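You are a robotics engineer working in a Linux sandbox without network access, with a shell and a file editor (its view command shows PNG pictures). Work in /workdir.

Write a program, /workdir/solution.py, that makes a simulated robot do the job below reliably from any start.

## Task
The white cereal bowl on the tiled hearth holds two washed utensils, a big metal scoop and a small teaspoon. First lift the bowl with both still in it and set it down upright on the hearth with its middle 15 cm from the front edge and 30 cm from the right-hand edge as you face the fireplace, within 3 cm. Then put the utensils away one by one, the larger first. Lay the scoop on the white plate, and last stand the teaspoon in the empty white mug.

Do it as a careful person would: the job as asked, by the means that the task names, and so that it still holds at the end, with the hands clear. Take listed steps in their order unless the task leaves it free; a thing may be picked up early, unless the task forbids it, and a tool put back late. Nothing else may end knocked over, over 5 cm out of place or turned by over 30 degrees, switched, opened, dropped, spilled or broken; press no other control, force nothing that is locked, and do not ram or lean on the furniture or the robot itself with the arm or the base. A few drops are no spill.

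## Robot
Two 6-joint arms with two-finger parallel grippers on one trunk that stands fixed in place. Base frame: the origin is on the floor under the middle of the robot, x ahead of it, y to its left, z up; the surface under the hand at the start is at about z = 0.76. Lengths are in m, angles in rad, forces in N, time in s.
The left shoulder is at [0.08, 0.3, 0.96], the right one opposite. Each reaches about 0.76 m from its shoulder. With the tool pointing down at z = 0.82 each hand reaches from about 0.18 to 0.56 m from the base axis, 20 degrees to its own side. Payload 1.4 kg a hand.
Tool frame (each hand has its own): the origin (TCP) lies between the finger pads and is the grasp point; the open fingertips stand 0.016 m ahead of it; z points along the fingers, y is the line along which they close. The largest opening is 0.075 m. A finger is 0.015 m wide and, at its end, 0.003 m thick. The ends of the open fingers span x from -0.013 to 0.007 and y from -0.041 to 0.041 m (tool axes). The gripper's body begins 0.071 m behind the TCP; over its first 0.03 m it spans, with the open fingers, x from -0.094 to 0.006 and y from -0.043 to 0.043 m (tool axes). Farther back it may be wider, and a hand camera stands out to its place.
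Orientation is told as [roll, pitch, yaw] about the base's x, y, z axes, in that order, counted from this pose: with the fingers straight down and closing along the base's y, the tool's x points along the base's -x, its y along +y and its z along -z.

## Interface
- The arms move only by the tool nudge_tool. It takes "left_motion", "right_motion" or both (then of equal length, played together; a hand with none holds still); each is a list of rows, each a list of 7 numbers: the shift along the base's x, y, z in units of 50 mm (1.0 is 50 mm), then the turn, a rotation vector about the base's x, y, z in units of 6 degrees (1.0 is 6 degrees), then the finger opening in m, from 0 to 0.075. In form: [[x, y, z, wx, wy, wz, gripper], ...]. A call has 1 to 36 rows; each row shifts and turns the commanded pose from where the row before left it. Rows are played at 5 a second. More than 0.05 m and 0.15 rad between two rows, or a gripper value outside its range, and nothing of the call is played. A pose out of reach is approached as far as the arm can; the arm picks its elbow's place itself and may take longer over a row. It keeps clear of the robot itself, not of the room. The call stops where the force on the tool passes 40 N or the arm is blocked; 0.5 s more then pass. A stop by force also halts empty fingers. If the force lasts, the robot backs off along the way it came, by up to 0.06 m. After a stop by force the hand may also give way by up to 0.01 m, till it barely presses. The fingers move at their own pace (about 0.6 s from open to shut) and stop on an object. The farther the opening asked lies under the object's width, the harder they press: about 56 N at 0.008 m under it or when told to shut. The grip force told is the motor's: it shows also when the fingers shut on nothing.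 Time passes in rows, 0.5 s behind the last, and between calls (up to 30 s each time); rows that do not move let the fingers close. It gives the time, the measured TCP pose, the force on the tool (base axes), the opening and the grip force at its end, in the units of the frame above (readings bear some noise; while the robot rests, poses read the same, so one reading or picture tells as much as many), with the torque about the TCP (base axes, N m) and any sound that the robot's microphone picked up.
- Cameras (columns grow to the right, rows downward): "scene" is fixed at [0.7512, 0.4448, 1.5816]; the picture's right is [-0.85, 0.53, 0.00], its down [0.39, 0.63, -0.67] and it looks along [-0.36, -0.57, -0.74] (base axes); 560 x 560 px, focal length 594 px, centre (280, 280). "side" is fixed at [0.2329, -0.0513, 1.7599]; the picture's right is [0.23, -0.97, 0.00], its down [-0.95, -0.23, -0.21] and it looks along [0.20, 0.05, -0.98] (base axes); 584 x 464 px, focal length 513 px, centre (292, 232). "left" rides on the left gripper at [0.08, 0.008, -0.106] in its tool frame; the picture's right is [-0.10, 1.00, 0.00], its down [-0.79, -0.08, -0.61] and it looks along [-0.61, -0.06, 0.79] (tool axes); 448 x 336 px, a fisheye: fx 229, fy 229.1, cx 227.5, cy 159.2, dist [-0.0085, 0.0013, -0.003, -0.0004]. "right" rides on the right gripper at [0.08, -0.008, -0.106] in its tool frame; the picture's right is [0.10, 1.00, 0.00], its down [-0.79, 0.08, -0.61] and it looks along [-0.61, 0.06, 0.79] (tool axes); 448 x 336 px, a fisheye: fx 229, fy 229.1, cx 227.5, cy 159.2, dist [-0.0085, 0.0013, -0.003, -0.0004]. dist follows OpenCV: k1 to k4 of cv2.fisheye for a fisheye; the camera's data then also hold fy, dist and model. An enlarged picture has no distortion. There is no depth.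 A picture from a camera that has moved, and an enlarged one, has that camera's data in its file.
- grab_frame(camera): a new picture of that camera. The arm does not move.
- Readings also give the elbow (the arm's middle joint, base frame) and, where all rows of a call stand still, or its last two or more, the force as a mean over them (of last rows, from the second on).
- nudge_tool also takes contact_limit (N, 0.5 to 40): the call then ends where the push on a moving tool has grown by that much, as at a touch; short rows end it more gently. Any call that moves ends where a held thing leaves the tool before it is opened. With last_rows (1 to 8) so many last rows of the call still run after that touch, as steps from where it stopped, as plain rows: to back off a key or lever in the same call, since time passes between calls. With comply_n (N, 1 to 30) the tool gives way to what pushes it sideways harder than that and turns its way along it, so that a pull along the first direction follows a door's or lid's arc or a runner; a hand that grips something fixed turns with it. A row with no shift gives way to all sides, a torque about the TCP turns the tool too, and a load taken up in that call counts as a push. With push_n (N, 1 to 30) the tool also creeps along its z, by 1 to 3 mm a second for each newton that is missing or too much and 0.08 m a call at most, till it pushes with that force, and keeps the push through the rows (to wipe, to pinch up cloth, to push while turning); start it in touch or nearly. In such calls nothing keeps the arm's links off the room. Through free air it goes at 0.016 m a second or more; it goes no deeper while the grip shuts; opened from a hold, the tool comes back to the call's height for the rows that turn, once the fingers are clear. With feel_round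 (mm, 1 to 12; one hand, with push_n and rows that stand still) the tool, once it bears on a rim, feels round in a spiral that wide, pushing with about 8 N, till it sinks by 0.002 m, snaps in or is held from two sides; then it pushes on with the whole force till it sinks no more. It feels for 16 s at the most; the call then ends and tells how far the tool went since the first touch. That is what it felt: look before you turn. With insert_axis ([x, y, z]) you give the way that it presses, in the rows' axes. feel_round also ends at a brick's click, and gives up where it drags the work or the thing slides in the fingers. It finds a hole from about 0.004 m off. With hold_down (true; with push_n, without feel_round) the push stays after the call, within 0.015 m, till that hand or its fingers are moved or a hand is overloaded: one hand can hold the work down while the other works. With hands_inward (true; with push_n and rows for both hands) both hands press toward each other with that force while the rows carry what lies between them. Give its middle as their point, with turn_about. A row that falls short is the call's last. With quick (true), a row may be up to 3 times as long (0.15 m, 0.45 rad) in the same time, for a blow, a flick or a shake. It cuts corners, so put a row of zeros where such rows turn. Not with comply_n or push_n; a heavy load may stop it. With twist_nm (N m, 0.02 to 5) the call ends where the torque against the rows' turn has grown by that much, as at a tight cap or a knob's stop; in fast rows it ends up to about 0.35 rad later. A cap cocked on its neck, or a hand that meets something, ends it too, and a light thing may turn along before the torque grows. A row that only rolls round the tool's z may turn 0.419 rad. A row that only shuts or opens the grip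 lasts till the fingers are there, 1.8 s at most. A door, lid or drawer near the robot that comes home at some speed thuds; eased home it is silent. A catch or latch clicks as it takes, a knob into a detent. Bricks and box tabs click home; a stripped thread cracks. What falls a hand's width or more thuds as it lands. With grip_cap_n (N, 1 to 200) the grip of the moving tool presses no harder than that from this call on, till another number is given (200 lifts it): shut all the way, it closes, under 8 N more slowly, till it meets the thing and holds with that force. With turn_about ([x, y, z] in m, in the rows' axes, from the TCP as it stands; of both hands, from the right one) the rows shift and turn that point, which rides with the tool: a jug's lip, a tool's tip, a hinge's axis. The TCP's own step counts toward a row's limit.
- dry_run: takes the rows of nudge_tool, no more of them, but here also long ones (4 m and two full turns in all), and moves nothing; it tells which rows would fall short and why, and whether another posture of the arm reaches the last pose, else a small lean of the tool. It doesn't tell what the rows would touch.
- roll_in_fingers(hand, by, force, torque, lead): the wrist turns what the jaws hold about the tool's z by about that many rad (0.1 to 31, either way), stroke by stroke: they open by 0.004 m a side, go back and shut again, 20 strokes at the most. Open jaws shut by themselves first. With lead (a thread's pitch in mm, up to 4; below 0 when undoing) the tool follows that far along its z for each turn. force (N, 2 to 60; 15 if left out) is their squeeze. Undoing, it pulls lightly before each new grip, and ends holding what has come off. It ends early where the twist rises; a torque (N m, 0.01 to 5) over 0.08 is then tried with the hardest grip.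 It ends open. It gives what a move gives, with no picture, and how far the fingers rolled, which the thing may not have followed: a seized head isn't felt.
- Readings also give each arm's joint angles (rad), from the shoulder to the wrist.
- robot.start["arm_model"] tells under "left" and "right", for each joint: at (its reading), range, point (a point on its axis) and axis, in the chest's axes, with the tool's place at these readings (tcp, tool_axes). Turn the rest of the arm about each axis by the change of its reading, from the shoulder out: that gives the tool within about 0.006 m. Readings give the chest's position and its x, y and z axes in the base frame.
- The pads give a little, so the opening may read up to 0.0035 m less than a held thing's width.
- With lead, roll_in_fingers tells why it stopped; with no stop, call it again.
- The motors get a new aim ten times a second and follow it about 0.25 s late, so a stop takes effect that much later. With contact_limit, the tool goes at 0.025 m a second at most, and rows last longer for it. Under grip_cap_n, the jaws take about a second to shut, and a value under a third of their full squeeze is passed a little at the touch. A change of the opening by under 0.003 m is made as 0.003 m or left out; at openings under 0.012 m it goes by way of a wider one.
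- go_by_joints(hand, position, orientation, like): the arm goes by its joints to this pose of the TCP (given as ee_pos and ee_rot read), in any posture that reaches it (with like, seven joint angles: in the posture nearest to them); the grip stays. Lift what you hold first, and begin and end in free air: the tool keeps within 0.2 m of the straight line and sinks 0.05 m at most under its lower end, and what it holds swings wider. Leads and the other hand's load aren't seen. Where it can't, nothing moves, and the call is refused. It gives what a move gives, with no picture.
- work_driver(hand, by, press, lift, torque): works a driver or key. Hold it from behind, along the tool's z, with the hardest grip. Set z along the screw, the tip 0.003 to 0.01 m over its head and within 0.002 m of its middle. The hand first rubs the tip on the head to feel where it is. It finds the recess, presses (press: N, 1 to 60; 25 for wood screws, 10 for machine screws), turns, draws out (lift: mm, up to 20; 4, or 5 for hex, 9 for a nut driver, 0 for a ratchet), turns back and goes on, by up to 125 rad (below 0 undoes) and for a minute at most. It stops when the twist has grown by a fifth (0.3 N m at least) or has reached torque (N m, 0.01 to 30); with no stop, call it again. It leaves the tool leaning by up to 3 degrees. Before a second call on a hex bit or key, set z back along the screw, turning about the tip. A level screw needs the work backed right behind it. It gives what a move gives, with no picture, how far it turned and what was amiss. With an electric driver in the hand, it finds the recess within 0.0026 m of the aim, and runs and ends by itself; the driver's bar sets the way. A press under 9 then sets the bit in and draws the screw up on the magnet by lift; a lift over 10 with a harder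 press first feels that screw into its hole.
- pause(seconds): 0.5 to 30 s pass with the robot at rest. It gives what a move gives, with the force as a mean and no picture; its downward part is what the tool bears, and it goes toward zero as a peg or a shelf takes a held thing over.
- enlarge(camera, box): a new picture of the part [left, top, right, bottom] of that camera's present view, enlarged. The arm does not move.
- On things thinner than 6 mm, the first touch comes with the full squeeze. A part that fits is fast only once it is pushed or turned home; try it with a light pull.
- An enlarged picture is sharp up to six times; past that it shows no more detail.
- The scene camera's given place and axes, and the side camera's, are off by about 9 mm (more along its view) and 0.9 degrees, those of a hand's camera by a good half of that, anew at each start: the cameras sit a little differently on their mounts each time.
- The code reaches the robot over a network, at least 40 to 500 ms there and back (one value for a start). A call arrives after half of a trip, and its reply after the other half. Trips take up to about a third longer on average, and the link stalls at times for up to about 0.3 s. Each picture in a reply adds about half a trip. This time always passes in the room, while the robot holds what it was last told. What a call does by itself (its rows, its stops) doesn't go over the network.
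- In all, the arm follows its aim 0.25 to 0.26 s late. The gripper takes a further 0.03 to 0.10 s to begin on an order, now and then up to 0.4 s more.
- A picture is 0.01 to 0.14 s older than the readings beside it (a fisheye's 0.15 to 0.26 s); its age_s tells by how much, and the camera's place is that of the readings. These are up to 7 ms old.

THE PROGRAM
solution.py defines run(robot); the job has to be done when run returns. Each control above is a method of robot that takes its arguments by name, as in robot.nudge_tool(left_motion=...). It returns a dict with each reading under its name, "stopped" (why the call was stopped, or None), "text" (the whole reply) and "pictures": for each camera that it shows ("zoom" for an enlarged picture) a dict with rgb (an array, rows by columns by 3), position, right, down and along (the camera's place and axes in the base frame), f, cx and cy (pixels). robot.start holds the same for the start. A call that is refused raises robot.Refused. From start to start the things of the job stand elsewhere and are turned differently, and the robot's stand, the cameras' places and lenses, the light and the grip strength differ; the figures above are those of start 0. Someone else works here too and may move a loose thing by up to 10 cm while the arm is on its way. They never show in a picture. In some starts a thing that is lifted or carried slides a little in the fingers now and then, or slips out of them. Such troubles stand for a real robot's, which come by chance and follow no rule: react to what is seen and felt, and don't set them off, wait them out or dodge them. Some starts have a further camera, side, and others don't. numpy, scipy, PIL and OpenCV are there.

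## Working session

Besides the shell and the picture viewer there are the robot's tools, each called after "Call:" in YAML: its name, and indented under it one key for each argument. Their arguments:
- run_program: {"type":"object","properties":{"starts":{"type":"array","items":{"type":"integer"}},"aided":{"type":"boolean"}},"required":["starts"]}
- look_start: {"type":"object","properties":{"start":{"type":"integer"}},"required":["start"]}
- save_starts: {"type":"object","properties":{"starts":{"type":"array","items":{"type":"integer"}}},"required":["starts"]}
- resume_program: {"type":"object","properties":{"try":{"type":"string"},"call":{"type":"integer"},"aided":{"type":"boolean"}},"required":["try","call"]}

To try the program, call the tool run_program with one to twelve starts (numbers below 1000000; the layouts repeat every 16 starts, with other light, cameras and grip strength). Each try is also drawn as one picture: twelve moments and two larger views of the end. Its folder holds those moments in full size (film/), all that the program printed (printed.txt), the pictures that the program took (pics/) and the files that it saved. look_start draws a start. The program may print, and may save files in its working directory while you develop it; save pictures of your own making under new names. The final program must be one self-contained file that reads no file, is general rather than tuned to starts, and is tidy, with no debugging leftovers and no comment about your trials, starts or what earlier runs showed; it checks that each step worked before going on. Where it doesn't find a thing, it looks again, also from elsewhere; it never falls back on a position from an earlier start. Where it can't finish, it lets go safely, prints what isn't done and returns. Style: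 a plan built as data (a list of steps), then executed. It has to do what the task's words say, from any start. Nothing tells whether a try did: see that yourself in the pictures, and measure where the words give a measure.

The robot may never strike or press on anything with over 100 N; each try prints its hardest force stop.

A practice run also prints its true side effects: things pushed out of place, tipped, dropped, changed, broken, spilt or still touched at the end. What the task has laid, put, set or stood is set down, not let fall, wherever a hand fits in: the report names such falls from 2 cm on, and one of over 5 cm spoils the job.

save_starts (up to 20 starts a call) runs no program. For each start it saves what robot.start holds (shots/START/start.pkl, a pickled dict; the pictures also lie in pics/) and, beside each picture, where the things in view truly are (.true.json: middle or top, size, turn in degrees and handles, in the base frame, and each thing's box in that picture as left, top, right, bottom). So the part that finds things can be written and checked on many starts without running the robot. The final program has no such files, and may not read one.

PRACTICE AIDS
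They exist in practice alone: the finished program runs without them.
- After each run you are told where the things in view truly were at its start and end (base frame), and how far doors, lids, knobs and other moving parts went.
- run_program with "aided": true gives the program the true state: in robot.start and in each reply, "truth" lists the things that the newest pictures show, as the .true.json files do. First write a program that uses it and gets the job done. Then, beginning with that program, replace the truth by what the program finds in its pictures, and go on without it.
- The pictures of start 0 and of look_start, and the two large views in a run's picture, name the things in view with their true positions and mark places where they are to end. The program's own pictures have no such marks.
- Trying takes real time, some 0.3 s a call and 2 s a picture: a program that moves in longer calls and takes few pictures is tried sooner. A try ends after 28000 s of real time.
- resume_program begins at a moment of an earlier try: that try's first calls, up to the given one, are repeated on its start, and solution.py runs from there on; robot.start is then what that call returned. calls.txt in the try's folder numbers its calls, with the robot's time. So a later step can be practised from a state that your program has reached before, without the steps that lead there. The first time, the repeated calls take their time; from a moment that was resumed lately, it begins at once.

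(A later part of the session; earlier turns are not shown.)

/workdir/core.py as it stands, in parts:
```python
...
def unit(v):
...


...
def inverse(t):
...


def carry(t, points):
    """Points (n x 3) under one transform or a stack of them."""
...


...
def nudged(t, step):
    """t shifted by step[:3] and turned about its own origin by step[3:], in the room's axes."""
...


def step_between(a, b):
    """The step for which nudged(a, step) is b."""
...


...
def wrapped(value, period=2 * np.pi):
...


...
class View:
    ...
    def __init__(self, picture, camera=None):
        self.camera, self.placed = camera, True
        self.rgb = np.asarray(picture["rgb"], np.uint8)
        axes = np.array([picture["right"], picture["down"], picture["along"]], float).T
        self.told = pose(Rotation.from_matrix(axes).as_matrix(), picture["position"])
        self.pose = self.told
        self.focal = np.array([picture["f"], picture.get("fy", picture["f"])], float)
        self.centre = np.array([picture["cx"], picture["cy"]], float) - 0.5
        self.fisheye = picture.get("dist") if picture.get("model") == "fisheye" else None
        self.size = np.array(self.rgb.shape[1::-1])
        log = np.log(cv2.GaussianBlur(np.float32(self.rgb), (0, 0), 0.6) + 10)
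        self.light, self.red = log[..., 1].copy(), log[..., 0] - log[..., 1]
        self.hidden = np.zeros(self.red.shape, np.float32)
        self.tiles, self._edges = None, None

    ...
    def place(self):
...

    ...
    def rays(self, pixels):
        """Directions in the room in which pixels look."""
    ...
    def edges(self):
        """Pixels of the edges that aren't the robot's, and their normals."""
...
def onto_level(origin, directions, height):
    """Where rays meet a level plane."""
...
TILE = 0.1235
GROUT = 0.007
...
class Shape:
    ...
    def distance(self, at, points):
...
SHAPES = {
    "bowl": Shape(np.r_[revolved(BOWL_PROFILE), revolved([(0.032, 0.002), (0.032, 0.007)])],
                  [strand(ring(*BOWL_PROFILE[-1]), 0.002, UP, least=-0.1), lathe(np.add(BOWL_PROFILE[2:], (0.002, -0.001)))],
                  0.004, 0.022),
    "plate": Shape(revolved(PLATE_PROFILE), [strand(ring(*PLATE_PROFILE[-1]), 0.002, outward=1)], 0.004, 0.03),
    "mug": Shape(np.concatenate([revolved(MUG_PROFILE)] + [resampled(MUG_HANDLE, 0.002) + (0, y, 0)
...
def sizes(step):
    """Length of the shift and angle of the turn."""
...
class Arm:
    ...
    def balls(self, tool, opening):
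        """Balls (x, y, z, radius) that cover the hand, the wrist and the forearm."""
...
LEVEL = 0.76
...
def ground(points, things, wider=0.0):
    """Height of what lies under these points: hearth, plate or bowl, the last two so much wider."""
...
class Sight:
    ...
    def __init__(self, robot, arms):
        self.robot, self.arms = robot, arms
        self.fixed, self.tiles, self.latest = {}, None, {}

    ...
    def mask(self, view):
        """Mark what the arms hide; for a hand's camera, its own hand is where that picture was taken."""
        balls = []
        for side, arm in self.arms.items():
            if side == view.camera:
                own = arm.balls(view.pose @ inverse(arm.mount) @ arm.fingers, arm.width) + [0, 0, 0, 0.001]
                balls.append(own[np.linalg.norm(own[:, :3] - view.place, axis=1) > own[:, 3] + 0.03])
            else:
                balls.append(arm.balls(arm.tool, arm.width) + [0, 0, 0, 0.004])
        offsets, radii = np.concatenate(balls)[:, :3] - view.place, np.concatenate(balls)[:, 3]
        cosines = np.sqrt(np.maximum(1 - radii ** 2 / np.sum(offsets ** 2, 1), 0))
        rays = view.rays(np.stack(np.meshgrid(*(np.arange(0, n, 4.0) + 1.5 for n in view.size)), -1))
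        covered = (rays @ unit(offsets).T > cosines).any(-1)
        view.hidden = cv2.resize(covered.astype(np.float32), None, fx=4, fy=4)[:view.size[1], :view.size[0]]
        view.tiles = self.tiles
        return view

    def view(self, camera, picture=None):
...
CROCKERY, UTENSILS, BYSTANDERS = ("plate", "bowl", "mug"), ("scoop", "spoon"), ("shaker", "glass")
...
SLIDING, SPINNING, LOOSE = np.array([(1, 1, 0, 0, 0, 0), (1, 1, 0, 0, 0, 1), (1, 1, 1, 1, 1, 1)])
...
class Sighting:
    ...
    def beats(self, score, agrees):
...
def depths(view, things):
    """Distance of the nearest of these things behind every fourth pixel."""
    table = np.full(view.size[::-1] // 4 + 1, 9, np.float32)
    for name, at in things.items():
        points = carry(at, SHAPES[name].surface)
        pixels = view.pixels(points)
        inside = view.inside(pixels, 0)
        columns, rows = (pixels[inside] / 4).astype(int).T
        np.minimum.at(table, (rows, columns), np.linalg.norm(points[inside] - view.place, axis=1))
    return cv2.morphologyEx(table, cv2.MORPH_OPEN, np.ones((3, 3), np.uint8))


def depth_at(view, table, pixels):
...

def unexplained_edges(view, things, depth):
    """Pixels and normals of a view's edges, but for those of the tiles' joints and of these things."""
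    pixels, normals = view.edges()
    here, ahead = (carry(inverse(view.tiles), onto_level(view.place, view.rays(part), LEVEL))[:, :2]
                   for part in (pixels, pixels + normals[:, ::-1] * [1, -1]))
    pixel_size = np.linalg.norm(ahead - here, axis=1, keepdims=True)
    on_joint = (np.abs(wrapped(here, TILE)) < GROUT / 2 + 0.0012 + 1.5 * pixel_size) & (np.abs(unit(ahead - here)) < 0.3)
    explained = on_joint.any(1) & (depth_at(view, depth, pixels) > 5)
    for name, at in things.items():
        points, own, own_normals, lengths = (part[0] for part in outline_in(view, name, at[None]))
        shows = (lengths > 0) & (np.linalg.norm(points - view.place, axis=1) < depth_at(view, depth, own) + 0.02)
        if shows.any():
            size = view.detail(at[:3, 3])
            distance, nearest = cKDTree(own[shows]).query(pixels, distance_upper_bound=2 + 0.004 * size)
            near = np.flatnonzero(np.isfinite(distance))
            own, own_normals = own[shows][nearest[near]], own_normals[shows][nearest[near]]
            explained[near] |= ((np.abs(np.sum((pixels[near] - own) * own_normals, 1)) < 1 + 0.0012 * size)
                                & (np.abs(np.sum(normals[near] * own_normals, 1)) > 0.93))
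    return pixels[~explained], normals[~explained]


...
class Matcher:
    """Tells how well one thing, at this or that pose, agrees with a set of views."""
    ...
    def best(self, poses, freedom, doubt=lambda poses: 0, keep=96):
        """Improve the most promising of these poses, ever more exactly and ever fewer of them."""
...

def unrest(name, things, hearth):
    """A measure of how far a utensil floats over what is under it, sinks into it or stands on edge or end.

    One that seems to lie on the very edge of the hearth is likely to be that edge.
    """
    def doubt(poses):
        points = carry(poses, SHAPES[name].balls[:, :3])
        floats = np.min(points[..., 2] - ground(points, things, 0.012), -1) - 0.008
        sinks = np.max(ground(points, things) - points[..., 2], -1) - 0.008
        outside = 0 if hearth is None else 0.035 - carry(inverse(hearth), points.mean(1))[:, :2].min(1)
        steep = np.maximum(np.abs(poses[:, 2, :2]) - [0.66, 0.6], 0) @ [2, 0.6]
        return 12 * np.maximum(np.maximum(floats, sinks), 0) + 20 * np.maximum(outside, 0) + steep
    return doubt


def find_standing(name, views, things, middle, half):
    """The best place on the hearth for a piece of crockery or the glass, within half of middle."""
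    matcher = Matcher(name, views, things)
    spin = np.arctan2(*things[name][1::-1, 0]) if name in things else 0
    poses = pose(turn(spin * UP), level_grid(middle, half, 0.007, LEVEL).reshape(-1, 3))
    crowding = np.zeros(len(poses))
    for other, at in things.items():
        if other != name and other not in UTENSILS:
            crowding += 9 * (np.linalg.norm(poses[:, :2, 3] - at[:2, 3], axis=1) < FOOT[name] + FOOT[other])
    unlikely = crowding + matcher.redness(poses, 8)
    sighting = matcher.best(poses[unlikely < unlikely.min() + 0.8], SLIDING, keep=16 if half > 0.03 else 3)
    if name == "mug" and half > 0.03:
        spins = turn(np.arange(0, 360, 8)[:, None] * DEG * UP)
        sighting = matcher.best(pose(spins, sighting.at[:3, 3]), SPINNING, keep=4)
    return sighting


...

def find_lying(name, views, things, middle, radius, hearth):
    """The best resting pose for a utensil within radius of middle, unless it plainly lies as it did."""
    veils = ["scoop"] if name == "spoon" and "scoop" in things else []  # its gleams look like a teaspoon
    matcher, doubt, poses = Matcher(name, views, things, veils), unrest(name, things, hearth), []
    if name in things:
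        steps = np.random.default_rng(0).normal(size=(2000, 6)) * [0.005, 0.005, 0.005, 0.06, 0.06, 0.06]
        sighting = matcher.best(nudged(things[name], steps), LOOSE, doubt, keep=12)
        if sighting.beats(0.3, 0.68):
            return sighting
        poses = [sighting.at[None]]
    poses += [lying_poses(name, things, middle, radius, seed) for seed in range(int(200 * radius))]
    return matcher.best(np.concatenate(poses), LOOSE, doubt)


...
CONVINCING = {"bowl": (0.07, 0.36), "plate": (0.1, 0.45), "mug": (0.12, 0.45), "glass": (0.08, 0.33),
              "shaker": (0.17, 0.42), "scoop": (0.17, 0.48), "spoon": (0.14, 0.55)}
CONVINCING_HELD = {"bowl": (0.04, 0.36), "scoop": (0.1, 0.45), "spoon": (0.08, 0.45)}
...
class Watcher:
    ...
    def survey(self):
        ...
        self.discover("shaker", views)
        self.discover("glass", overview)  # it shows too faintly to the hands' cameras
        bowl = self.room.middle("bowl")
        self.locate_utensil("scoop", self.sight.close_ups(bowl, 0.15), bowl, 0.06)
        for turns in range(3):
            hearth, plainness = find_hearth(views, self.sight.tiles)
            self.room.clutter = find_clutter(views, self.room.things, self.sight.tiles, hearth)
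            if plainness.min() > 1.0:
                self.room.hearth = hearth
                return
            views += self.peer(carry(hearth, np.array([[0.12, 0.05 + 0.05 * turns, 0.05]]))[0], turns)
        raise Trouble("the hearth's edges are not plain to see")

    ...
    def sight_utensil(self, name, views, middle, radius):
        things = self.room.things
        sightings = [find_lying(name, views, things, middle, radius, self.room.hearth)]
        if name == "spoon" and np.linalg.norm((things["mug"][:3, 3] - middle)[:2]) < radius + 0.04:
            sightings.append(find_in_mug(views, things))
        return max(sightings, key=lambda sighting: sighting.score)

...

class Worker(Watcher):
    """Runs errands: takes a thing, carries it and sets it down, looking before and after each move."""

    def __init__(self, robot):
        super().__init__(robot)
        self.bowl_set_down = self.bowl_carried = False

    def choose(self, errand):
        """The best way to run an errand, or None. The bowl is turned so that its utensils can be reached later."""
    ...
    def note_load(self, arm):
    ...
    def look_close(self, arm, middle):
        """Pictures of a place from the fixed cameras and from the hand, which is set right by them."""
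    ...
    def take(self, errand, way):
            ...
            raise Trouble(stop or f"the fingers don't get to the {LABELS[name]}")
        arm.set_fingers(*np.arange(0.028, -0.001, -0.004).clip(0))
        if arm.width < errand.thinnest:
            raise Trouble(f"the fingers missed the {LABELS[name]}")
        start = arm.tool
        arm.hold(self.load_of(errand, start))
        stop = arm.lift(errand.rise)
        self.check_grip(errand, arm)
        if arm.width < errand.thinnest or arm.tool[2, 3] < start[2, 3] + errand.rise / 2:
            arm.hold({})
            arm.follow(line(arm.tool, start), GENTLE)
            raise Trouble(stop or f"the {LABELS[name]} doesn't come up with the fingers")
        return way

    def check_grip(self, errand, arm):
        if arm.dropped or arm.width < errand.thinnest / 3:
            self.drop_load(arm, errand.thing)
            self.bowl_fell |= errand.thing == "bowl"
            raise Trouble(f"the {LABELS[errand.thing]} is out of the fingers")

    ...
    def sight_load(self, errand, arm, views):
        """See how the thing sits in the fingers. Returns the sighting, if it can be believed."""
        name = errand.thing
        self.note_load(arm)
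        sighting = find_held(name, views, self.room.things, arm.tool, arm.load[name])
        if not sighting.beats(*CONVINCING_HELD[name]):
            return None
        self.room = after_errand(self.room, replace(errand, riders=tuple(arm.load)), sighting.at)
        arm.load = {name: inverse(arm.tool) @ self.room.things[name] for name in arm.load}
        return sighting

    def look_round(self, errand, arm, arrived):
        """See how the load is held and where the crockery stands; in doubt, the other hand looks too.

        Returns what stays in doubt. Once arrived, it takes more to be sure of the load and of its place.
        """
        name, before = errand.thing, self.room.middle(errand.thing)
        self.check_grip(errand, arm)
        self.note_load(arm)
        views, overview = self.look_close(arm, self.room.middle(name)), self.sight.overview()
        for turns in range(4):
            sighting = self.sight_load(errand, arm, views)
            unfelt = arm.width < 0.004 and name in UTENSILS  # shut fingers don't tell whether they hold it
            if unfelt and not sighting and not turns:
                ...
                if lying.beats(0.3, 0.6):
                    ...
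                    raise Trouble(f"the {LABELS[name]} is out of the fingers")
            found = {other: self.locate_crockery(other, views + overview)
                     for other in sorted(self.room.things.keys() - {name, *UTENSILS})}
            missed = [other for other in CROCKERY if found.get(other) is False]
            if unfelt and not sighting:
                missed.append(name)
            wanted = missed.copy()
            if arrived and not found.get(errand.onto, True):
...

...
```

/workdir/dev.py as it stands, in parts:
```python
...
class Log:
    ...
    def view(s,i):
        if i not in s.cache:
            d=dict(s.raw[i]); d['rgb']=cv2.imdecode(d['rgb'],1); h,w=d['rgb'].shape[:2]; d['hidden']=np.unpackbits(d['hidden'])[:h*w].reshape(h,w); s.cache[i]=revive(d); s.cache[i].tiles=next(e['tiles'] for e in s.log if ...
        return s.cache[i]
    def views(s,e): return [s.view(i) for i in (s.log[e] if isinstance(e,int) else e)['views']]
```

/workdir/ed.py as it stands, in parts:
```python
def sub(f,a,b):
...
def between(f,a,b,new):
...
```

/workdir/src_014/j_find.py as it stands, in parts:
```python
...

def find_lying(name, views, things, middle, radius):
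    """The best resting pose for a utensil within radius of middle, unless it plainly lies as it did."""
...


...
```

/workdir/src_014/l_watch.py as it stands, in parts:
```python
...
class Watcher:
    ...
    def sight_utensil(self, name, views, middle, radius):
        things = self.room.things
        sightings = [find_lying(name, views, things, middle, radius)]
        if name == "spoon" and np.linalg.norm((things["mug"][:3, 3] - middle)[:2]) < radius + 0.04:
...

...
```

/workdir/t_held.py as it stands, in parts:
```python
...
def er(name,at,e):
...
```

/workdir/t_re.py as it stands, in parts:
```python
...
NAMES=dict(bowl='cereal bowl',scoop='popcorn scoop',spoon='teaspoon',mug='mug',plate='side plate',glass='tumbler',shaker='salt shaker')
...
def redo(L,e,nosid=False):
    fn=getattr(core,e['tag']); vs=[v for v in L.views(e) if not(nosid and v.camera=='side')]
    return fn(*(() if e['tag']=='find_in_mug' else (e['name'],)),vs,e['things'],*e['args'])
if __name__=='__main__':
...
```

```bash
cd /workdir && cat > t_held2.py <<'EOF'
from dev import *; import core; from core import *; import sys,time,glob
from t_held import er,NAMES
def make(ks,cap,k2,ka,kswing=0.12):
  def find_held(name, views, things, tool, held):
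    rng = np.random.default_rng(0)
    count, loose = (20000, 1) if name in UTENSILS else (2000, 0.35)
    steps = rng.normal(size=(count, 6)) * [0.005, 0.003, 0.005, 0.12 * loose, 0.3 * loose, 0.15 * loose]
    own = rng.normal(size=(count, 6)) * {"spoon": (0.006, 0, 0, 1.2, 0, 0), "scoop": (0.006, 0, 0, 0.25, 0, 0)}.get(name, 0)
    expected = tool @ held
    poses = tool @ nudged(np.eye(4), steps) @ held @ nudged(np.eye(4), own)
    poses[0] = expected
    pinch = carry(inverse(held), np.zeros((1, 3))) * ((1, 0, 0) if name in UTENSILS else 1)
    def doubt(poses):
        slid = np.linalg.norm(carry(poses, pinch) - carry(expected, pinch), axis=-1)[:, 0]
        swung = np.linalg.norm(poses[:, :3, 0] - expected[:3, 0], axis=1)
        off_pads = SHAPES[name].distance(np.eye(4), (inverse(poses) @ tool)[:, :3, 3]) - 0.017
        askew = np.abs(poses[:, :3, 0] @ tool[:3, 1])
        return (ks * np.clip(slid - 0.003, 0, cap) + k2*np.maximum(slid-0.003,0) + 40 * np.maximum(off_pads, 0) + kswing * swung + ka*np.maximum(askew-0.04,0)
                + 0.02 * sizes(step_between(expected, poses))[:, 1])
    return Matcher(name, views, things).best(poses, LOOSE, doubt, keep=64 if name in UTENSILS else 8)
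  return find_held
V=[make(8,1,0,0),make(4,0.005,2,0.6),make(8,1,0,0.6)]
if __name__=='__main__':
  name='spoon'; part=int(sys.argv[1])
  runs=[d.split('/')[1] for d in sorted(glob.glob('runs/0*/log.pkl')) if int(d.split('/')[1][:3])>=31]
  for run in runs[part::2]:
    L=Log(run); helds=None; last=None
    for k,e in enumerate(L.log):
        if e['tag']=='take': helds=None
        if e['tag']=='find_held' and e['name']==name and e['W'] is not None:
            if e['views']==last: continue
            last=e['views']
            tool,held=e['args']
            if helds is None: helds=[held]*len(V)
            vs=[v for v in L.views(e) if v.camera!='side']; out=[]
            for i,f in enumerate(V):
                r=f(name,vs,e['things'],tool,helds[i]); x=er(name,r.at,e)
                ok=r.beats(0.08,0.45) or min(r.score,r.second)>0.13
                if ok: helds[i]=inverse(tool)@r.at
                out.append('%s sc%.2f ag%.2f 2nd%.2f err%5.1f'%('+' if ok else '-',r.score,r.agrees,r.second,np.linalg.norm(x[:3])))
            print(run,k,len(vs),' | '.join(out),flush=True)
EOF
export OMP_NUM_THREADS=1; (timeout 550 python t_held2.py 0 > /tmp/h0.txt &  timeout 550 python t_held2.py 1 > /tmp/h1.txt; wait); sort -s -k1,1 /tmp/h0.txt /tmp/h1.txt
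```

```text
031_start13 124 2 + sc0.10 ag0.77 2nd0.06 err  3.1 | + sc0.10 ag0.75 2nd0.06 err  3.9 | + sc0.10 ag0.75 2nd0.06 err  6.1
031_start13 132 2 + sc0.18 ag0.72 2nd0.07 err  2.9 | + sc0.18 ag0.72 2nd0.06 err  3.0 | + sc0.17 ag0.73 2nd0.07 err  2.8
031_start17 128 2 + sc0.24 ag0.88 2nd0.00 err  3.6 | + sc0.23 ag0.85 2nd0.00 err  3.2 | + sc0.23 ag0.85 2nd0.00 err  3.2
031_start17 137 2 + sc0.19 ag0.47 2nd0.10 err  2.7 | + sc0.19 ag0.47 2nd0.10 err  2.2 | + sc0.19 ag0.48 2nd0.10 err  2.2
031_start2 124 2 + sc0.31 ag0.83 2nd0.05 err  2.3 | + sc0.30 ag0.84 2nd0.04 err  2.1 | + sc0.31 ag0.84 2nd0.04 err  2.6
031_start2 132 2 + sc0.21 ag0.67 2nd0.05 err  2.9 | + sc0.21 ag0.68 2nd0.04 err  3.0 | + sc0.21 ag0.69 2nd0.03 err  2.5
031_start2 141 3 + sc0.28 ag0.55 2nd0.12 err  4.8 | + sc0.28 ag0.55 2nd0.12 err  4.3 | + sc0.28 ag0.55 2nd0.12 err  4.0
031_start5 126 2 + sc0.33 ag0.78 2nd0.08 err  2.5 | + sc0.33 ag0.78 2nd0.08 err  2.5 | + sc0.33 ag0.78 2nd0.08 err  2.5
031_start5 136 2 + sc0.20 ag0.70 2nd0.07 err  3.9 | + sc0.20 ag0.70 2nd0.06 err  3.9 | + sc0.20 ag0.70 2nd0.07 err  4.1
031_start7 122 2 + sc0.27 ag0.78 2nd0.04 err  3.1 | + sc0.27 ag0.80 2nd0.04 err  4.0 | + sc0.28 ag0.82 2nd0.05 err  5.8
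031_start7 131 2 + sc0.12 ag0.54 2nd0.07 err  7.1 | + sc0.12 ag0.54 2nd0.07 err  6.6 | + sc0.12 ag0.58 2nd0.07 err  7.7
031_start9 128 2 + sc0.32 ag0.85 2nd0.04 err  3.0 | + sc0.32 ag0.87 2nd0.04 err  2.9 | + sc0.32 ag0.87 2nd0.05 err  2.9
031_start9 137 2 - sc0.08 ag0.55 2nd0.02 err 11.3 | - sc0.06 ag0.65 2nd0.02 err  3.2 | - sc0.06 ag0.59 2nd0.02 err  2.2
031_start9 147 3 + sc0.16 ag0.64 2nd0.06 err  2.6 | + sc0.16 ag0.64 2nd0.06 err  2.8 | + sc0.16 ag0.64 2nd0.06 err  2.9
031_start9 156 4 + sc0.24 ag0.59 2nd0.14 err  2.2 | + sc0.24 ag0.59 2nd0.14 err  3.0 | + sc0.24 ag0.59 2nd0.13 err  3.1
033_start17 215 2 + sc0.19 ag0.79 2nd0.01 err 11.5 | + sc0.19 ag0.79 2nd0.01 err 12.7 | + sc0.20 ag0.81 2nd0.00 err  7.0
033_start17 224 2 + sc0.24 ag0.67 2nd0.17 err  3.2 | + sc0.25 ag0.76 2nd0.18 err  6.3 | + sc0.24 ag0.66 2nd0.16 err  4.7
034_start16 153 2 + sc0.27 ag0.80 2nd0.09 err  2.7 | + sc0.27 ag0.80 2nd0.09 err  2.6 | + sc0.26 ag0.80 2nd0.09 err  2.4
034_start16 162 2 + sc0.24 ag0.59 2nd0.13 err  3.9 | + sc0.23 ag0.59 2nd0.14 err  4.2 | + sc0.21 ag0.51 2nd0.16 err  5.5
034_start21 122 2 + sc0.26 ag0.78 2nd0.13 err 10.2 | + sc0.27 ag0.82 2nd0.18 err 10.3 | + sc0.26 ag0.78 2nd0.13 err 10.3
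034_start21 130 2 + sc0.26 ag0.71 2nd0.16 err  0.6 | + sc0.25 ag0.72 2nd0.19 err  4.8 | + sc0.24 ag0.68 2nd0.16 err  1.0
034_start23 216 2 + sc0.27 ag0.71 2nd0.07 err  6.3 | + sc0.27 ag0.72 2nd0.07 err  6.2 | + sc0.26 ag0.71 2nd0.08 err  6.2
034_start23 226 2 + sc0.17 ag0.65 2nd0.05 err  5.1 | + sc0.17 ag0.63 2nd0.04 err  4.2 | + sc0.16 ag0.65 2nd0.02 err  4.9
034_start27 113 2 + sc0.32 ag0.80 2nd0.23 err  9.9 | + sc0.32 ag0.78 2nd0.22 err  9.9 | + sc0.32 ag0.79 2nd0.23 err  9.6
034_start27 122 2 + sc0.24 ag0.76 2nd0.18 err  7.3 | + sc0.24 ag0.77 2nd0.18 err  8.0 | + sc0.23 ag0.75 2nd0.18 err  7.2
034_start28 112 2 + sc0.21 ag0.84 2nd0.00 err 16.5 | + sc0.22 ag0.85 2nd0.00 err 13.5 | + sc0.20 ag0.82 2nd0.00 err 15.9
034_start28 118 2 + sc0.21 ag0.58 2nd0.14 err  3.2 | + sc0.23 ag0.58 2nd0.14 err  3.3 | + sc0.21 ag0.58 2nd0.14 err  3.3
034_start30 129 2 + sc0.13 ag0.89 2nd0.00 err 17.5 | + sc0.13 ag0.90 2nd0.00 err 15.9 | + sc0.13 ag0.90 2nd0.00 err 16.5
034_start30 138 2 + sc0.18 ag0.60 2nd0.13 err  3.5 | + sc0.18 ag0.62 2nd0.13 err  3.1 | + sc0.18 ag0.64 2nd0.13 err  3.0
034_start30 147 2 + sc0.22 ag0.63 2nd0.12 err  3.1 | + sc0.23 ag0.62 2nd0.11 err  3.4 | + sc0.23 ag0.61 2nd0.11 err  3.4
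034_start30 240 2 - sc0.05 ag0.34 2nd0.11 err108.2 | + sc0.13 ag0.46 2nd0.13 err126.8 | - sc0.06 ag0.36 2nd0.10 err106.5
034_start30 273 2 - sc0.07 ag0.38 2nd0.13 err107.7 | - sc0.22 ag0.43 2nd0.12 err127.0 | - sc0.06 ag0.37 2nd0.13 err108.1
034_start31 111 2 + sc0.37 ag0.77 2nd0.22 err  4.0 | + sc0.34 ag0.73 2nd0.25 err  5.4 | + sc0.34 ag0.71 2nd0.24 err  3.9
034_start31 118 2 + sc0.41 ag0.76 2nd0.23 err  4.5 | + sc0.40 ag0.71 2nd0.26 err  5.6 | + sc0.40 ag0.71 2nd0.25 err  4.9
034_start31 186 2 + sc0.31 ag0.79 2nd0.13 err  2.0 | + sc0.31 ag0.79 2nd0.13 err  2.0 | + sc0.31 ag0.79 2nd0.13 err  2.0
034_start31 194 2 + sc0.25 ag0.71 2nd0.10 err  4.0 | + sc0.25 ag0.71 2nd0.11 err  4.3 | + sc0.25 ag0.70 2nd0.11 err  4.3
034_start35 177 2 + sc0.22 ag0.76 2nd0.02 err  6.8 | + sc0.22 ag0.78 2nd0.02 err  6.4 | + sc0.22 ag0.77 2nd0.02 err  6.2
034_start35 185 2 + sc0.13 ag0.51 2nd0.02 err  3.2 | + sc0.13 ag0.52 2nd0.03 err  4.0 | + sc0.13 ag0.52 2nd0.02 err  2.9
035_start12 131 2 + sc0.54 ag0.84 2nd0.33 err  2.8 | + sc0.54 ag0.85 2nd0.33 err  2.9 | + sc0.54 ag0.85 2nd0.33 err  2.8
035_start12 139 2 + sc0.28 ag0.64 2nd0.21 err  2.8 | + sc0.29 ag0.62 2nd0.20 err  4.5 | + sc0.29 ag0.62 2nd0.20 err  4.7
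035_start14 115 2 + sc0.37 ag0.82 2nd0.20 err  7.0 | + sc0.37 ag0.82 2nd0.20 err  6.9 | + sc0.37 ag0.82 2nd0.19 err  6.7
035_start14 121 2 + sc0.25 ag0.71 2nd0.14 err  4.7 | + sc0.25 ag0.70 2nd0.13 err  3.3 | + sc0.25 ag0.70 2nd0.14 err  3.9
035_start23 138 2 + sc0.25 ag0.78 2nd0.05 err  3.5 | + sc0.26 ag0.80 2nd0.06 err  3.5 | + sc0.25 ag0.78 2nd0.05 err  3.5
035_start23 148 2 + sc0.19 ag0.67 2nd0.05 err  2.6 | + sc0.19 ag0.68 2nd0.05 err  5.0 | + sc0.19 ag0.67 2nd0.05 err  2.6
035_start28 143 2 + sc0.19 ag0.67 2nd0.02 err 23.0 | + sc0.15 ag0.62 2nd0.08 err 22.4 | + sc0.14 ag0.62 2nd0.08 err 23.0
035_start28 149 2 + sc0.10 ag0.74 2nd0.00 err 11.0 | + sc0.08 ag0.72 2nd0.00 err  7.9 | - sc0.05 ag0.59 2nd0.00 err 12.3
035_start28 157 3 + sc0.24 ag0.52 2nd0.18 err 12.4 | + sc0.25 ag0.53 2nd0.13 err  6.0 | + sc0.17 ag0.53 2nd0.13 err 15.1
035_start28 164 2 + sc0.09 ag0.46 2nd0.00 err 12.6 | + sc0.10 ag0.57 2nd0.00 err  8.7 | + sc0.09 ag0.58 2nd0.00 err 15.1
035_start28 172 3 - sc0.13 ag0.32 2nd0.08 err 12.0 | - sc0.12 ag0.45 2nd0.15 err  7.9 | - sc0.09 ag0.37 2nd0.09 err 13.6
035_start28 181 4 - sc0.17 ag0.32 2nd0.13 err 10.3 | + sc0.22 ag0.48 2nd0.18 err  4.1 | + sc0.16 ag0.39 2nd0.15 err  8.8
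035_start28 190 5 + sc0.19 ag0.34 2nd0.17 err  7.8 | + sc0.28 ag0.45 2nd0.17 err  4.1 | + sc0.23 ag0.36 2nd0.15 err  6.8
035_start28 198 2 + sc0.09 ag0.45 2nd0.00 err  9.2 | + sc0.11 ag0.54 2nd0.00 err  4.1 | + sc0.09 ag0.54 2nd0.00 err  4.4
035_start30 134 2 + sc0.31 ag0.81 2nd0.03 err  2.8 | + sc0.31 ag0.79 2nd0.04 err  2.5 | + sc0.31 ag0.80 2nd0.04 err  2.3
035_start30 142 2 + sc0.10 ag0.50 2nd0.09 err  4.0 | + sc0.11 ag0.60 2nd0.04 err  2.9 | + sc0.11 ag0.59 2nd0.04 err  1.3
035_start30 152 3 + sc0.18 ag0.58 2nd0.12 err  4.2 | + sc0.21 ag0.58 2nd0.12 err  1.5 | + sc0.21 ag0.59 2nd0.12 err  1.2
035_start31 119 2 + sc0.43 ag0.79 2nd0.23 err  3.9 | + sc0.43 ag0.79 2nd0.23 err  3.9 | + sc0.43 ag0.79 2nd0.22 err  4.0
035_start31 127 2 + sc0.22 ag0.55 2nd0.06 err  5.6 | + sc0.22 ag0.55 2nd0.06 err  5.7 | + sc0.22 ag0.55 2nd0.06 err  5.7
035_start31 135 3 + sc0.24 ag0.57 2nd0.07 err  6.7 | + sc0.24 ag0.55 2nd0.06 err  6.9 | + sc0.23 ag0.56 2nd0.07 err  6.8
035_start31 142 4 + sc0.36 ag0.56 2nd0.13 err  8.6 | + sc0.36 ag0.55 2nd0.13 err  8.6 | + sc0.36 ag0.56 2nd0.13 err  8.6
```

```bash
cd /workdir && sed -n '/> take bowl/,/> bring bowl/p' runs/035_start28/log.txt | grep -v "find_standing" | cut -c1-190 | head -60; grep -h "doesn't come up" runs/03*/printed.txt runs/02[5-9]*/printed.txt | sort | uniq -c; grep -l "doesn't come up" runs/03*/printed.txt runs/02[5-9]*/printed.txt
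```

```text
[24 t=83]  > take bowl Way(right cost2.12 grasp[-0.062 -0.03   0.057] place(0.416 -0.307 0.760 hd76 dip-0 up1.00))
[24 t=83]   route right [ 0.475 -0.109  0.876] cost0.00 top0.979 
[26 t=112]   hand view [12] right placed doubt0.3 [-3.358 -1.092  1.91   0.294  0.153  0.286]
[29 t=117]   reach miss [-0.049  0.147 -1.114 -0.054  0.207  0.017] F [-1.4 -1.1  1.2]
[31 t=122]   reach miss [ 0.628  1.172  0.666  0.137 -0.234 -0.005] F [-1.  -0.2  2.1]
[32 t=125]   fingers 0.0 w0.0117
[33 t=130]   play 22 tool [ 0.484 -0.11   0.836] F [-2.8 -0.9 -2.7] w0.0043 lag [0.035 0.121]
[34 t=134]  ! TROUBLE in take the bowl doesn't come up with the fingers
[34 t=134]  > unburden bowl right [ 0.487 -0.108  0.817]
[34 t=134]   > let_go bowl right
[35 t=136]    fingers 0.04 w0.0394
[36 t=139]  > park right
[36 t=139]   route right [ 0.28 -0.55  0.98] cost0.00 top0.980 
[37 t=143] ! TROUBLE in run_errand the bowl doesn't come up with the fingers
[37 t=143] > take_stock
[39 t=143]  #44 find_lying scoop v[15] sc0.34 seen0.82 ag0.77 2nd0.00 (0.589 -0.099 0.844 hd-61 dip1 up0.99) ERR(1 1 4) yaw1 
[39 t=143]  > search scoop []
[39 t=143]   > peer [ 0.577 -0.079  0.84 ] 0
[39 t=143]    route right [ 0.535 -0.072  0.932] cost0.00 top0.977 
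[41 t=152]    hand view [16] right placed doubt0.3 [ 0.504  0.56   0.261 -0.176 -0.136 -0.288]
[41 t=152]    > park right
[41 t=152]     route right [ 0.28 -0.55  0.98] cost0.00 top0.980 
[43 t=159]   #47 find_lying scoop v[16, 17] sc0.51 seen1.43 ag0.62 2nd0.29 (0.587 -0.098 0.838 hd-62 dip1 up0.99) ERR(-2 2 -2) yaw0 7s
[43 t=159]  #48 find_lying spoon v[15] sc0.12 seen0.22 ag0.80 2nd0.00 (0.533 -0.074 0.822 hd-80 dip10 up-0.88) ERR(-8 1 -4) yaw2 
[43 t=159] > run_errand bowl
[43 t=159]  > choose bowl
[43 t=159]   route right [ 0.4   -0.375  0.848] cost1.69 top0.863 
[43 t=159]   route right [ 0.373 -0.362  0.848] cost1.81 top0.860 
[43 t=159]   route right [ 0.388 -0.371  0.848] cost1.87 top0.860 
[43 t=159]   route right [ 0.406 -0.376  0.848] cost1.96 top0.863 
[43 t=159]   route right [ 0.452 -0.365  0.846] cost1.75 top0.863 
[43 t=159]   route right [ 0.447 -0.368  0.845] cost1.85 top0.865 
[43 t=159]   route right [ 0.462 -0.358  0.845] cost1.81 top0.864 
[43 t=159]   route right [ 0.36  -0.349  0.848] cost1.75 top0.860 
[43 t=159]   route right [ 0.351 -0.333  0.848] cost1.75 top0.863 
[43 t=159]   route right [ 0.366 -0.258  0.848] cost1.96 top0.861 
[43 t=159]  < choose Way(right cost2.26 grasp[-0.067 -0.019  0.058] place(0.416 -0.307 0.760 hd61 dip-0 up1.00)) 17s
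[43 t=159]  > take bowl Way(right cost2.26 grasp[-0.067 -0.019  0.058] place(0.416 -0.307 0.760 hd61 dip-0 up1.00))
[43 t=159]   route right [ 0.468 -0.098  0.877] cost0.00 top0.979 
[45 t=191]   hand view [18] right placed doubt0.2 [-0.993 -0.876 -0.101  0.021  0.02   0.197]
[48 t=196]   reach miss [ 0.046 -0.16   1.034  0.183 -0.233 -0.001] F [-1.1 -1.3  0.9]
[50 t=201]   reach miss [-1.495 -0.093 -1.146  0.21   0.049  0.   ] F [-1.1 -0.9  1.7]
[51 t=204]   fingers 0.0 w0.0121
[52 t=210]   play 22 tool [ 0.471 -0.094  0.838] F [-3.3 -2.8 -2.9] w0.0121 lag [0.035 0.114]
[52 t=210]  < take Way(right cost2.26 grasp[-0.067 -0.019  0.058] place(0.416 -0.307 0.760 hd61 dip-0 up1.00)) 0s
[52 t=210]  > bring bowl right [ 0.4   -0.375  0.818]
      2 Trouble: the bowl doesn't come up with the fingers.
runs/034_start16/printed.txt
runs/035_start28/printed.txt
```

```bash
cd /workdir && cat > /tmp/e.py <<'EOF'
from ed import *
sub('j_find.py','''        off_pads = SHAPES[name].distance(np.eye(4), (inverse(poses) @ tool)[:, :3, 3]) - 0.017
        return (8 * np.maximum(slid - 0.003, 0) + 40 * np.maximum(off_pads, 0) + 0.12 * swung
                + 0.02 * sizes(step_between(expected, poses))[:, 1])
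''','''        off_pads = SHAPES[name].distance(np.eye(4), (inverse(poses) @ tool)[:, :3, 3]) - 0.017
        askew = np.abs(poses[:, :3, 0] @ tool[:3, 1]) - 0.04 if name in UTENSILS else 0
        return (np.interp(slid, [0.003, 0.008, 0.1], [0, 0.03, 0.22]) + 40 * np.maximum(off_pads, 0) + 0.12 * swung
                + 0.6 * np.maximum(askew, 0) + 0.02 * sizes(step_between(expected, poses))[:, 1])
''')
between('j_find.py','def unexplained_edges','    for name, at in things.items():\n        points, own','''def along_lines(view, pixels, normals, frame, width, period=9):
    """Whether edges run along the lines of a square grid that lies on the hearth in this frame."""
    here, ahead = (carry(inverse(frame), onto_level(view.place, view.rays(part), LEVEL))[:, :2]
                   for part in (pixels, pixels + normals[:, ::-1] * [1, -1]))
    close = np.abs(wrapped(here, period)) < width / 2 + 1.5 * np.linalg.norm(ahead - here, axis=1, keepdims=True)
    return np.any(close & (np.abs(unit(ahead - here)) < 0.3), 1)


def unexplained_edges(view, things, depth):
    """Pixels and normals of a view's edges, but for the hearth's own, its joints' and those of these things."""
    pixels, normals = view.edges()
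    explained = along_lines(view, pixels, normals, view.tiles, GROUT + 0.0024, TILE)
    if view.hearth is not None:
        explained |= along_lines(view, pixels, normals, view.hearth, 0.012)
    explained &= depth_at(view, depth, pixels) > 5
''')
between('j_find.py','def unrest','def find_standing','''def unrest(name, things, hearth):
    """How far a utensil floats, sinks into something, stands on edge or end, or lies off the hearth."""
    def doubt(poses):
        points = carry(poses, SHAPES[name].balls[:, :3])
        floats = np.min(points[..., 2] - ground(points, things, 0.012), -1) - 0.008
        sinks = np.max(ground(points, things) - points[..., 2], -1) - 0.008
        in_mug = np.linalg.norm((points - things["mug"][:3, 3]) / [0.033, 0.033, 0.09], 8, axis=-1).min(-1) < 1
        outside = 0 if hearth is None else 0.025 - carry(inverse(hearth), points.mean(1))[:, :2].min(1)
        steep = np.maximum(np.abs(poses[:, 2, :2]) - [0.66, 0.6], 0) @ [2, 0.6]
        return 12 * np.maximum(np.maximum(floats, sinks), 0) + 20 * np.maximum(outside, 0) + 0.2 * in_mug + steep
    return doubt


''')
sub('j_find.py','def find_lying(name, views, things, middle, radius, hearth):','def find_lying(name, views, things, middle, radius):')
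sub('j_find.py','unrest(name, things, hearth), []','unrest(name, things, views[0].hearth), []')
sub('l_watch.py','middle, radius, self.room.hearth)]','middle, radius)]')
sub('l_watch.py','                self.room.hearth = hearth\n','                self.room.hearth = self.sight.hearth = hearth\n')
sub('a_geom.py','        self.tiles, self._edges = None, None','        self.tiles = self.hearth = self._edges = None')
sub('i_sight.py','self.fixed, self.tiles, self.latest = {}, None, {}','self.fixed, self.latest = {}, {}\n        self.tiles = self.hearth = None')
sub('i_sight.py','        view.tiles = self.tiles\n','        view.tiles, view.hearth = self.tiles, self.hearth\n')
sub('m_job.py','''        if arm.width < errand.thinnest or arm.tool[2, 3] < start[2, 3] + errand.rise / 2:
''','''        low = arm.tool[2, 3] < start[2, 3] + errand.rise / 2
        if low or arm.width < errand.thinnest or arm.width < UNFELT and self.is_left_behind(name, arm):
''')
sub('m_job.py','''    def check_grip(self''','''    def is_left_behind(self, name, arm):
        """Whether a utensil that should have come up with the fingers is seen to lie where it did."""
        middle = self.room.middle(name)
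        views = self.look_close(arm, middle)
        lying = find_lying(name, views, self.room.things, middle, 0.03)
        held = find_held(name, views, self.room.things, arm.tool, arm.load[name])
        moved = np.linalg.norm(carry(lying.at, SHAPES[name].middle[None]) - middle)
        return lying.beats(*CONVINCING[name]) and lying.score > held.score + 0.05 and moved < 0.025

    def check_grip(self''')
between('m_job.py','''        name, before = errand.thing, self.room.middle(errand.thing)
''','''            found = {other''','''        name = errand.thing
        self.check_grip(errand, arm)
        self.note_load(arm)
        views, overview = self.look_close(arm, self.room.middle(name)), self.sight.overview()
        for turns in range(4):
            sighting = self.sight_load(errand, arm, views)
''')
sub('m_job.py','''            if unfelt and not sighting:
                missed.append(name)
''','')
sub('m_job.py','''        if not sighting.beats(*CONVINCING_HELD[name]):
''','''        if not sighting.beats(*CONVINCING_HELD[name]) and min(sighting.score, sighting.second) < 0.13:
''')
sub('m_job.py','''        Returns what stays in doubt. Once arrived, it takes more to be sure of the load and of its place.
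''','''        Returns the crockery that isn't found. Once arrived, it takes more to be sure of the load and its place.
''')
sub('m_job.py','''class Worker(Watcher):''','''UNFELT = 0.004  # fingers that shut farther than this don't tell whether they hold something


class Worker(Watcher):''')
EOF
cat ed.py; PYTHONPATH=/workdir python /tmp/e.py && python build.py dbg.py && sed -n '/^def along_lines/,/^class EdgeTable/p;/^def unrest/,/^def find_standing/p' core.py; grep -n "def look_round" -A28 core.py
```

```text
def sub(f,a,b):
    f='/workdir/src/'+f; s=open(f).read(); assert s.count(a)==1,(f,a,s.count(a)); open(f,'w').write(s.replace(a,b))
def between(f,a,b,new):
    f='/workdir/src/'+f; s=open(f).read(); assert s.count(a)==1,(f,a,s.count(a)); i=s.index(a); j=s.index(b,i) if b else len(s); open(f,'w').write(s[:i]+new+s[j:])
def along_lines(view, pixels, normals, frame, width, period=9):
    """Whether edges run along the lines of a square grid that lies on the hearth in this frame."""
    here, ahead = (carry(inverse(frame), onto_level(view.place, view.rays(part), LEVEL))[:, :2]
                   for part in (pixels, pixels + normals[:, ::-1] * [1, -1]))
    close = np.abs(wrapped(here, period)) < width / 2 + 1.5 * np.linalg.norm(ahead - here, axis=1, keepdims=True)
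    return np.any(close & (np.abs(unit(ahead - here)) < 0.3), 1)


def unexplained_edges(view, things, depth):
    """Pixels and normals of a view's edges, but for the hearth's own, its joints' and those of these things."""
    pixels, normals = view.edges()
    explained = along_lines(view, pixels, normals, view.tiles, GROUT + 0.0024, TILE)
    if view.hearth is not None:
        explained |= along_lines(view, pixels, normals, view.hearth, 0.012)
    explained &= depth_at(view, depth, pixels) > 5
    for name, at in things.items():
        points, own, own_normals, lengths = (part[0] for part in outline_in(view, name, at[None]))
        shows = (lengths > 0) & (np.linalg.norm(points - view.place, axis=1) < depth_at(view, depth, own) + 0.02)
        if shows.any():
            size = view.detail(at[:3, 3])
            distance, nearest = cKDTree(own[shows]).query(pixels, distance_upper_bound=2 + 0.004 * size)
            near = np.flatnonzero(np.isfinite(distance))
            own, own_normals = own[shows][nearest[near]], own_normals[shows][nearest[near]]
            explained[near] |= ((np.abs(np.sum((pixels[near] - own) * own_normals, 1)) < 1 + 0.0012 * size)
                                & (np.abs(np.sum(normals[near] * own_normals, 1)) > 0.93))
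    return pixels[~explained], normals[~explained]


class EdgeTable:
def unrest(name, things, hearth):
    """How far a utensil floats, sinks into something, stands on edge or end, or lies off the hearth."""
    def doubt(poses):
        points = carry(poses, SHAPES[name].balls[:, :3])
        floats = np.min(points[..., 2] - ground(points, things, 0.012), -1) - 0.008
        sinks = np.max(ground(points, things) - points[..., 2], -1) - 0.008
        in_mug = np.linalg.norm((points - things["mug"][:3, 3]) / [0.033, 0.033, 0.09], 8, axis=-1).min(-1) < 1
        outside = 0 if hearth is None else 0.025 - carry(inverse(hearth), points.mean(1))[:, :2].min(1)
        steep = np.maximum(np.abs(poses[:, 2, :2]) - [0.66, 0.6], 0) @ [2, 0.6]
        return 12 * np.maximum(np.maximum(floats, sinks), 0) + 20 * np.maximum(outside, 0) + 0.2 * in_mug + steep
    return doubt


def find_standing(name, views, things, middle, half):
2062:    def look_round(self, errand, arm, arrived):
2063-        """See how the load is held and where the crockery stands; in doubt, the other hand looks too.
2064-
2065-        Returns the crockery that isn't found. Once arrived, it takes more to be sure of the load and its place.
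2066-        """
2067-        name = errand.thing
2068-        self.check_grip(errand, arm)
2069-        self.note_load(arm)
2070-        views, overview = self.look_close(arm, self.room.middle(name)), self.sight.overview()
2071-        for turns in range(4):
2072-            sighting = self.sight_load(errand, arm, views)
2073-            found = {other: self.locate_crockery(other, views + overview)
2074-                     for other in sorted(self.room.things.keys() - {name, *UTENSILS})}
2075-            missed = [other for other in CROCKERY if found.get(other) is False]
2076-            wanted = missed.copy()
2077-            if arrived and not found.get(errand.onto, True):
2078-                wanted.append(errand.onto)
2079-            if arrived and (not sighting or name == "spoon" and sighting.second < SECOND_VIEW):
2080-                wanted.append(name)
2081-            if not wanted or turns == 3:
2082-                return missed
2083-            views += self.peer(self.room.middle(wanted[0]), turns)
2084-
2085-    def bring(self, errand, arm, wished=None):
2086-        """Carry what the hand holds to the errand's place, if may be with the tool as wished, and set it down."""
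2087-        name, taken = errand.thing, inverse(arm.load[errand.thing])
2088-        for _ in range(5):
2089-            arrived = wished is not None and arm.miss(shifted(wished, errand.descent * UP)) < 0.04
2090-            missed = self.look_round(errand, arm, arrived)
```

```bash
cd /workdir && python - <<'EOF'
s=open('dev.py').read()
s=s.replace("s.cache[i].tiles=next(e['tiles'] for e in s.log if e['tag']=='hearth')","s.cache[i].tiles,s.cache[i].hearth=[(e['tiles'],e['hearth']) for e in s.log if e['tag']=='hearth'][-1]")
open('dev.py','w').write(s)
s=open('t_re.py').read()
s=s.replace("*e['args'])","*(e['args'][:2] if e['tag']=='find_lying' else e['args']))")
open('t_re.py','w').write(s)
EOF
OMP_NUM_THREADS=1 python t_re.py find_ spoon 035_start28:199,200,209,210,213,214,219,220,127,130,135
```

```text
035_start28 127 lying spoon was 0.32 0.70 0.81 (-6 -1 -5) yaw-1 up0.97 | now 0.32 0.70 0.81 (-6 -1 -5) yaw-1 up0.97 0.3s
035_start28 130 lying spoon was 0.68 1.42 0.77 (-3 0 0) yaw-0 up0.97 | now 0.68 1.42 0.77 (-3 0 0) yaw-0 up0.97 0.6s
035_start28 135 lying spoon was 0.60 1.15 0.80 (-4 -1 -2) yaw1 up0.97 | now 0.60 1.15 0.80 (-4 -1 -2) yaw1 up0.97 0.3s
035_start28 199 lying spoon was 0.46 0.72 0.91 (-17 -46 -170) yaw2 up0.68 | now 0.07 0.59 0.39 (45 -11 -198) yaw-134 up0.82 7.3s
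035_start28 200 in_mug spoon was 0.18 0.95 0.42 (-34 27 -129) yaw-30 up0.26 | now 0.19 0.94 0.43 (-34 27 -129) yaw-29 up0.25 2.0s
035_start28 209 lying spoon was 0.24 0.36 0.91 (-2 -35 -43) yaw24 up0.69 | now -0.12 0.18 0.64 (-23 -10 -53) yaw-41 up-0.99 2.9s
035_start28 210 in_mug spoon was 0.21 0.43 0.87 (2 -1 1) yaw-2 up0.24 | now 0.21 0.43 0.87 (2 -1 1) yaw-2 up0.24 0.6s
035_start28 213 lying spoon was 0.27 0.87 0.57 (3 -25 -37) yaw28 up0.73 | now -0.11 0.45 0.38 (-8 40 -62) yaw-82 up-0.98 5.4s
035_start28 214 in_mug spoon was 0.29 0.94 0.53 (-2 -2 -0) yaw2 up0.51 | now 0.28 0.94 0.53 (-2 -1 -1) yaw2 up0.51 1.5s
035_start28 219 lying spoon was 0.30 0.77 0.61 (1 -18 -38) yaw26 up0.72 | now -0.13 0.42 0.40 (-1 46 -63) yaw-97 up-0.99 5.2s
035_start28 220 in_mug spoon was 0.39 0.97 0.67 (-4 -2 -1) yaw3 up0.48 | now 0.39 0.98 0.65 (-4 -2 -1) yaw3 up0.49 1.6s
```

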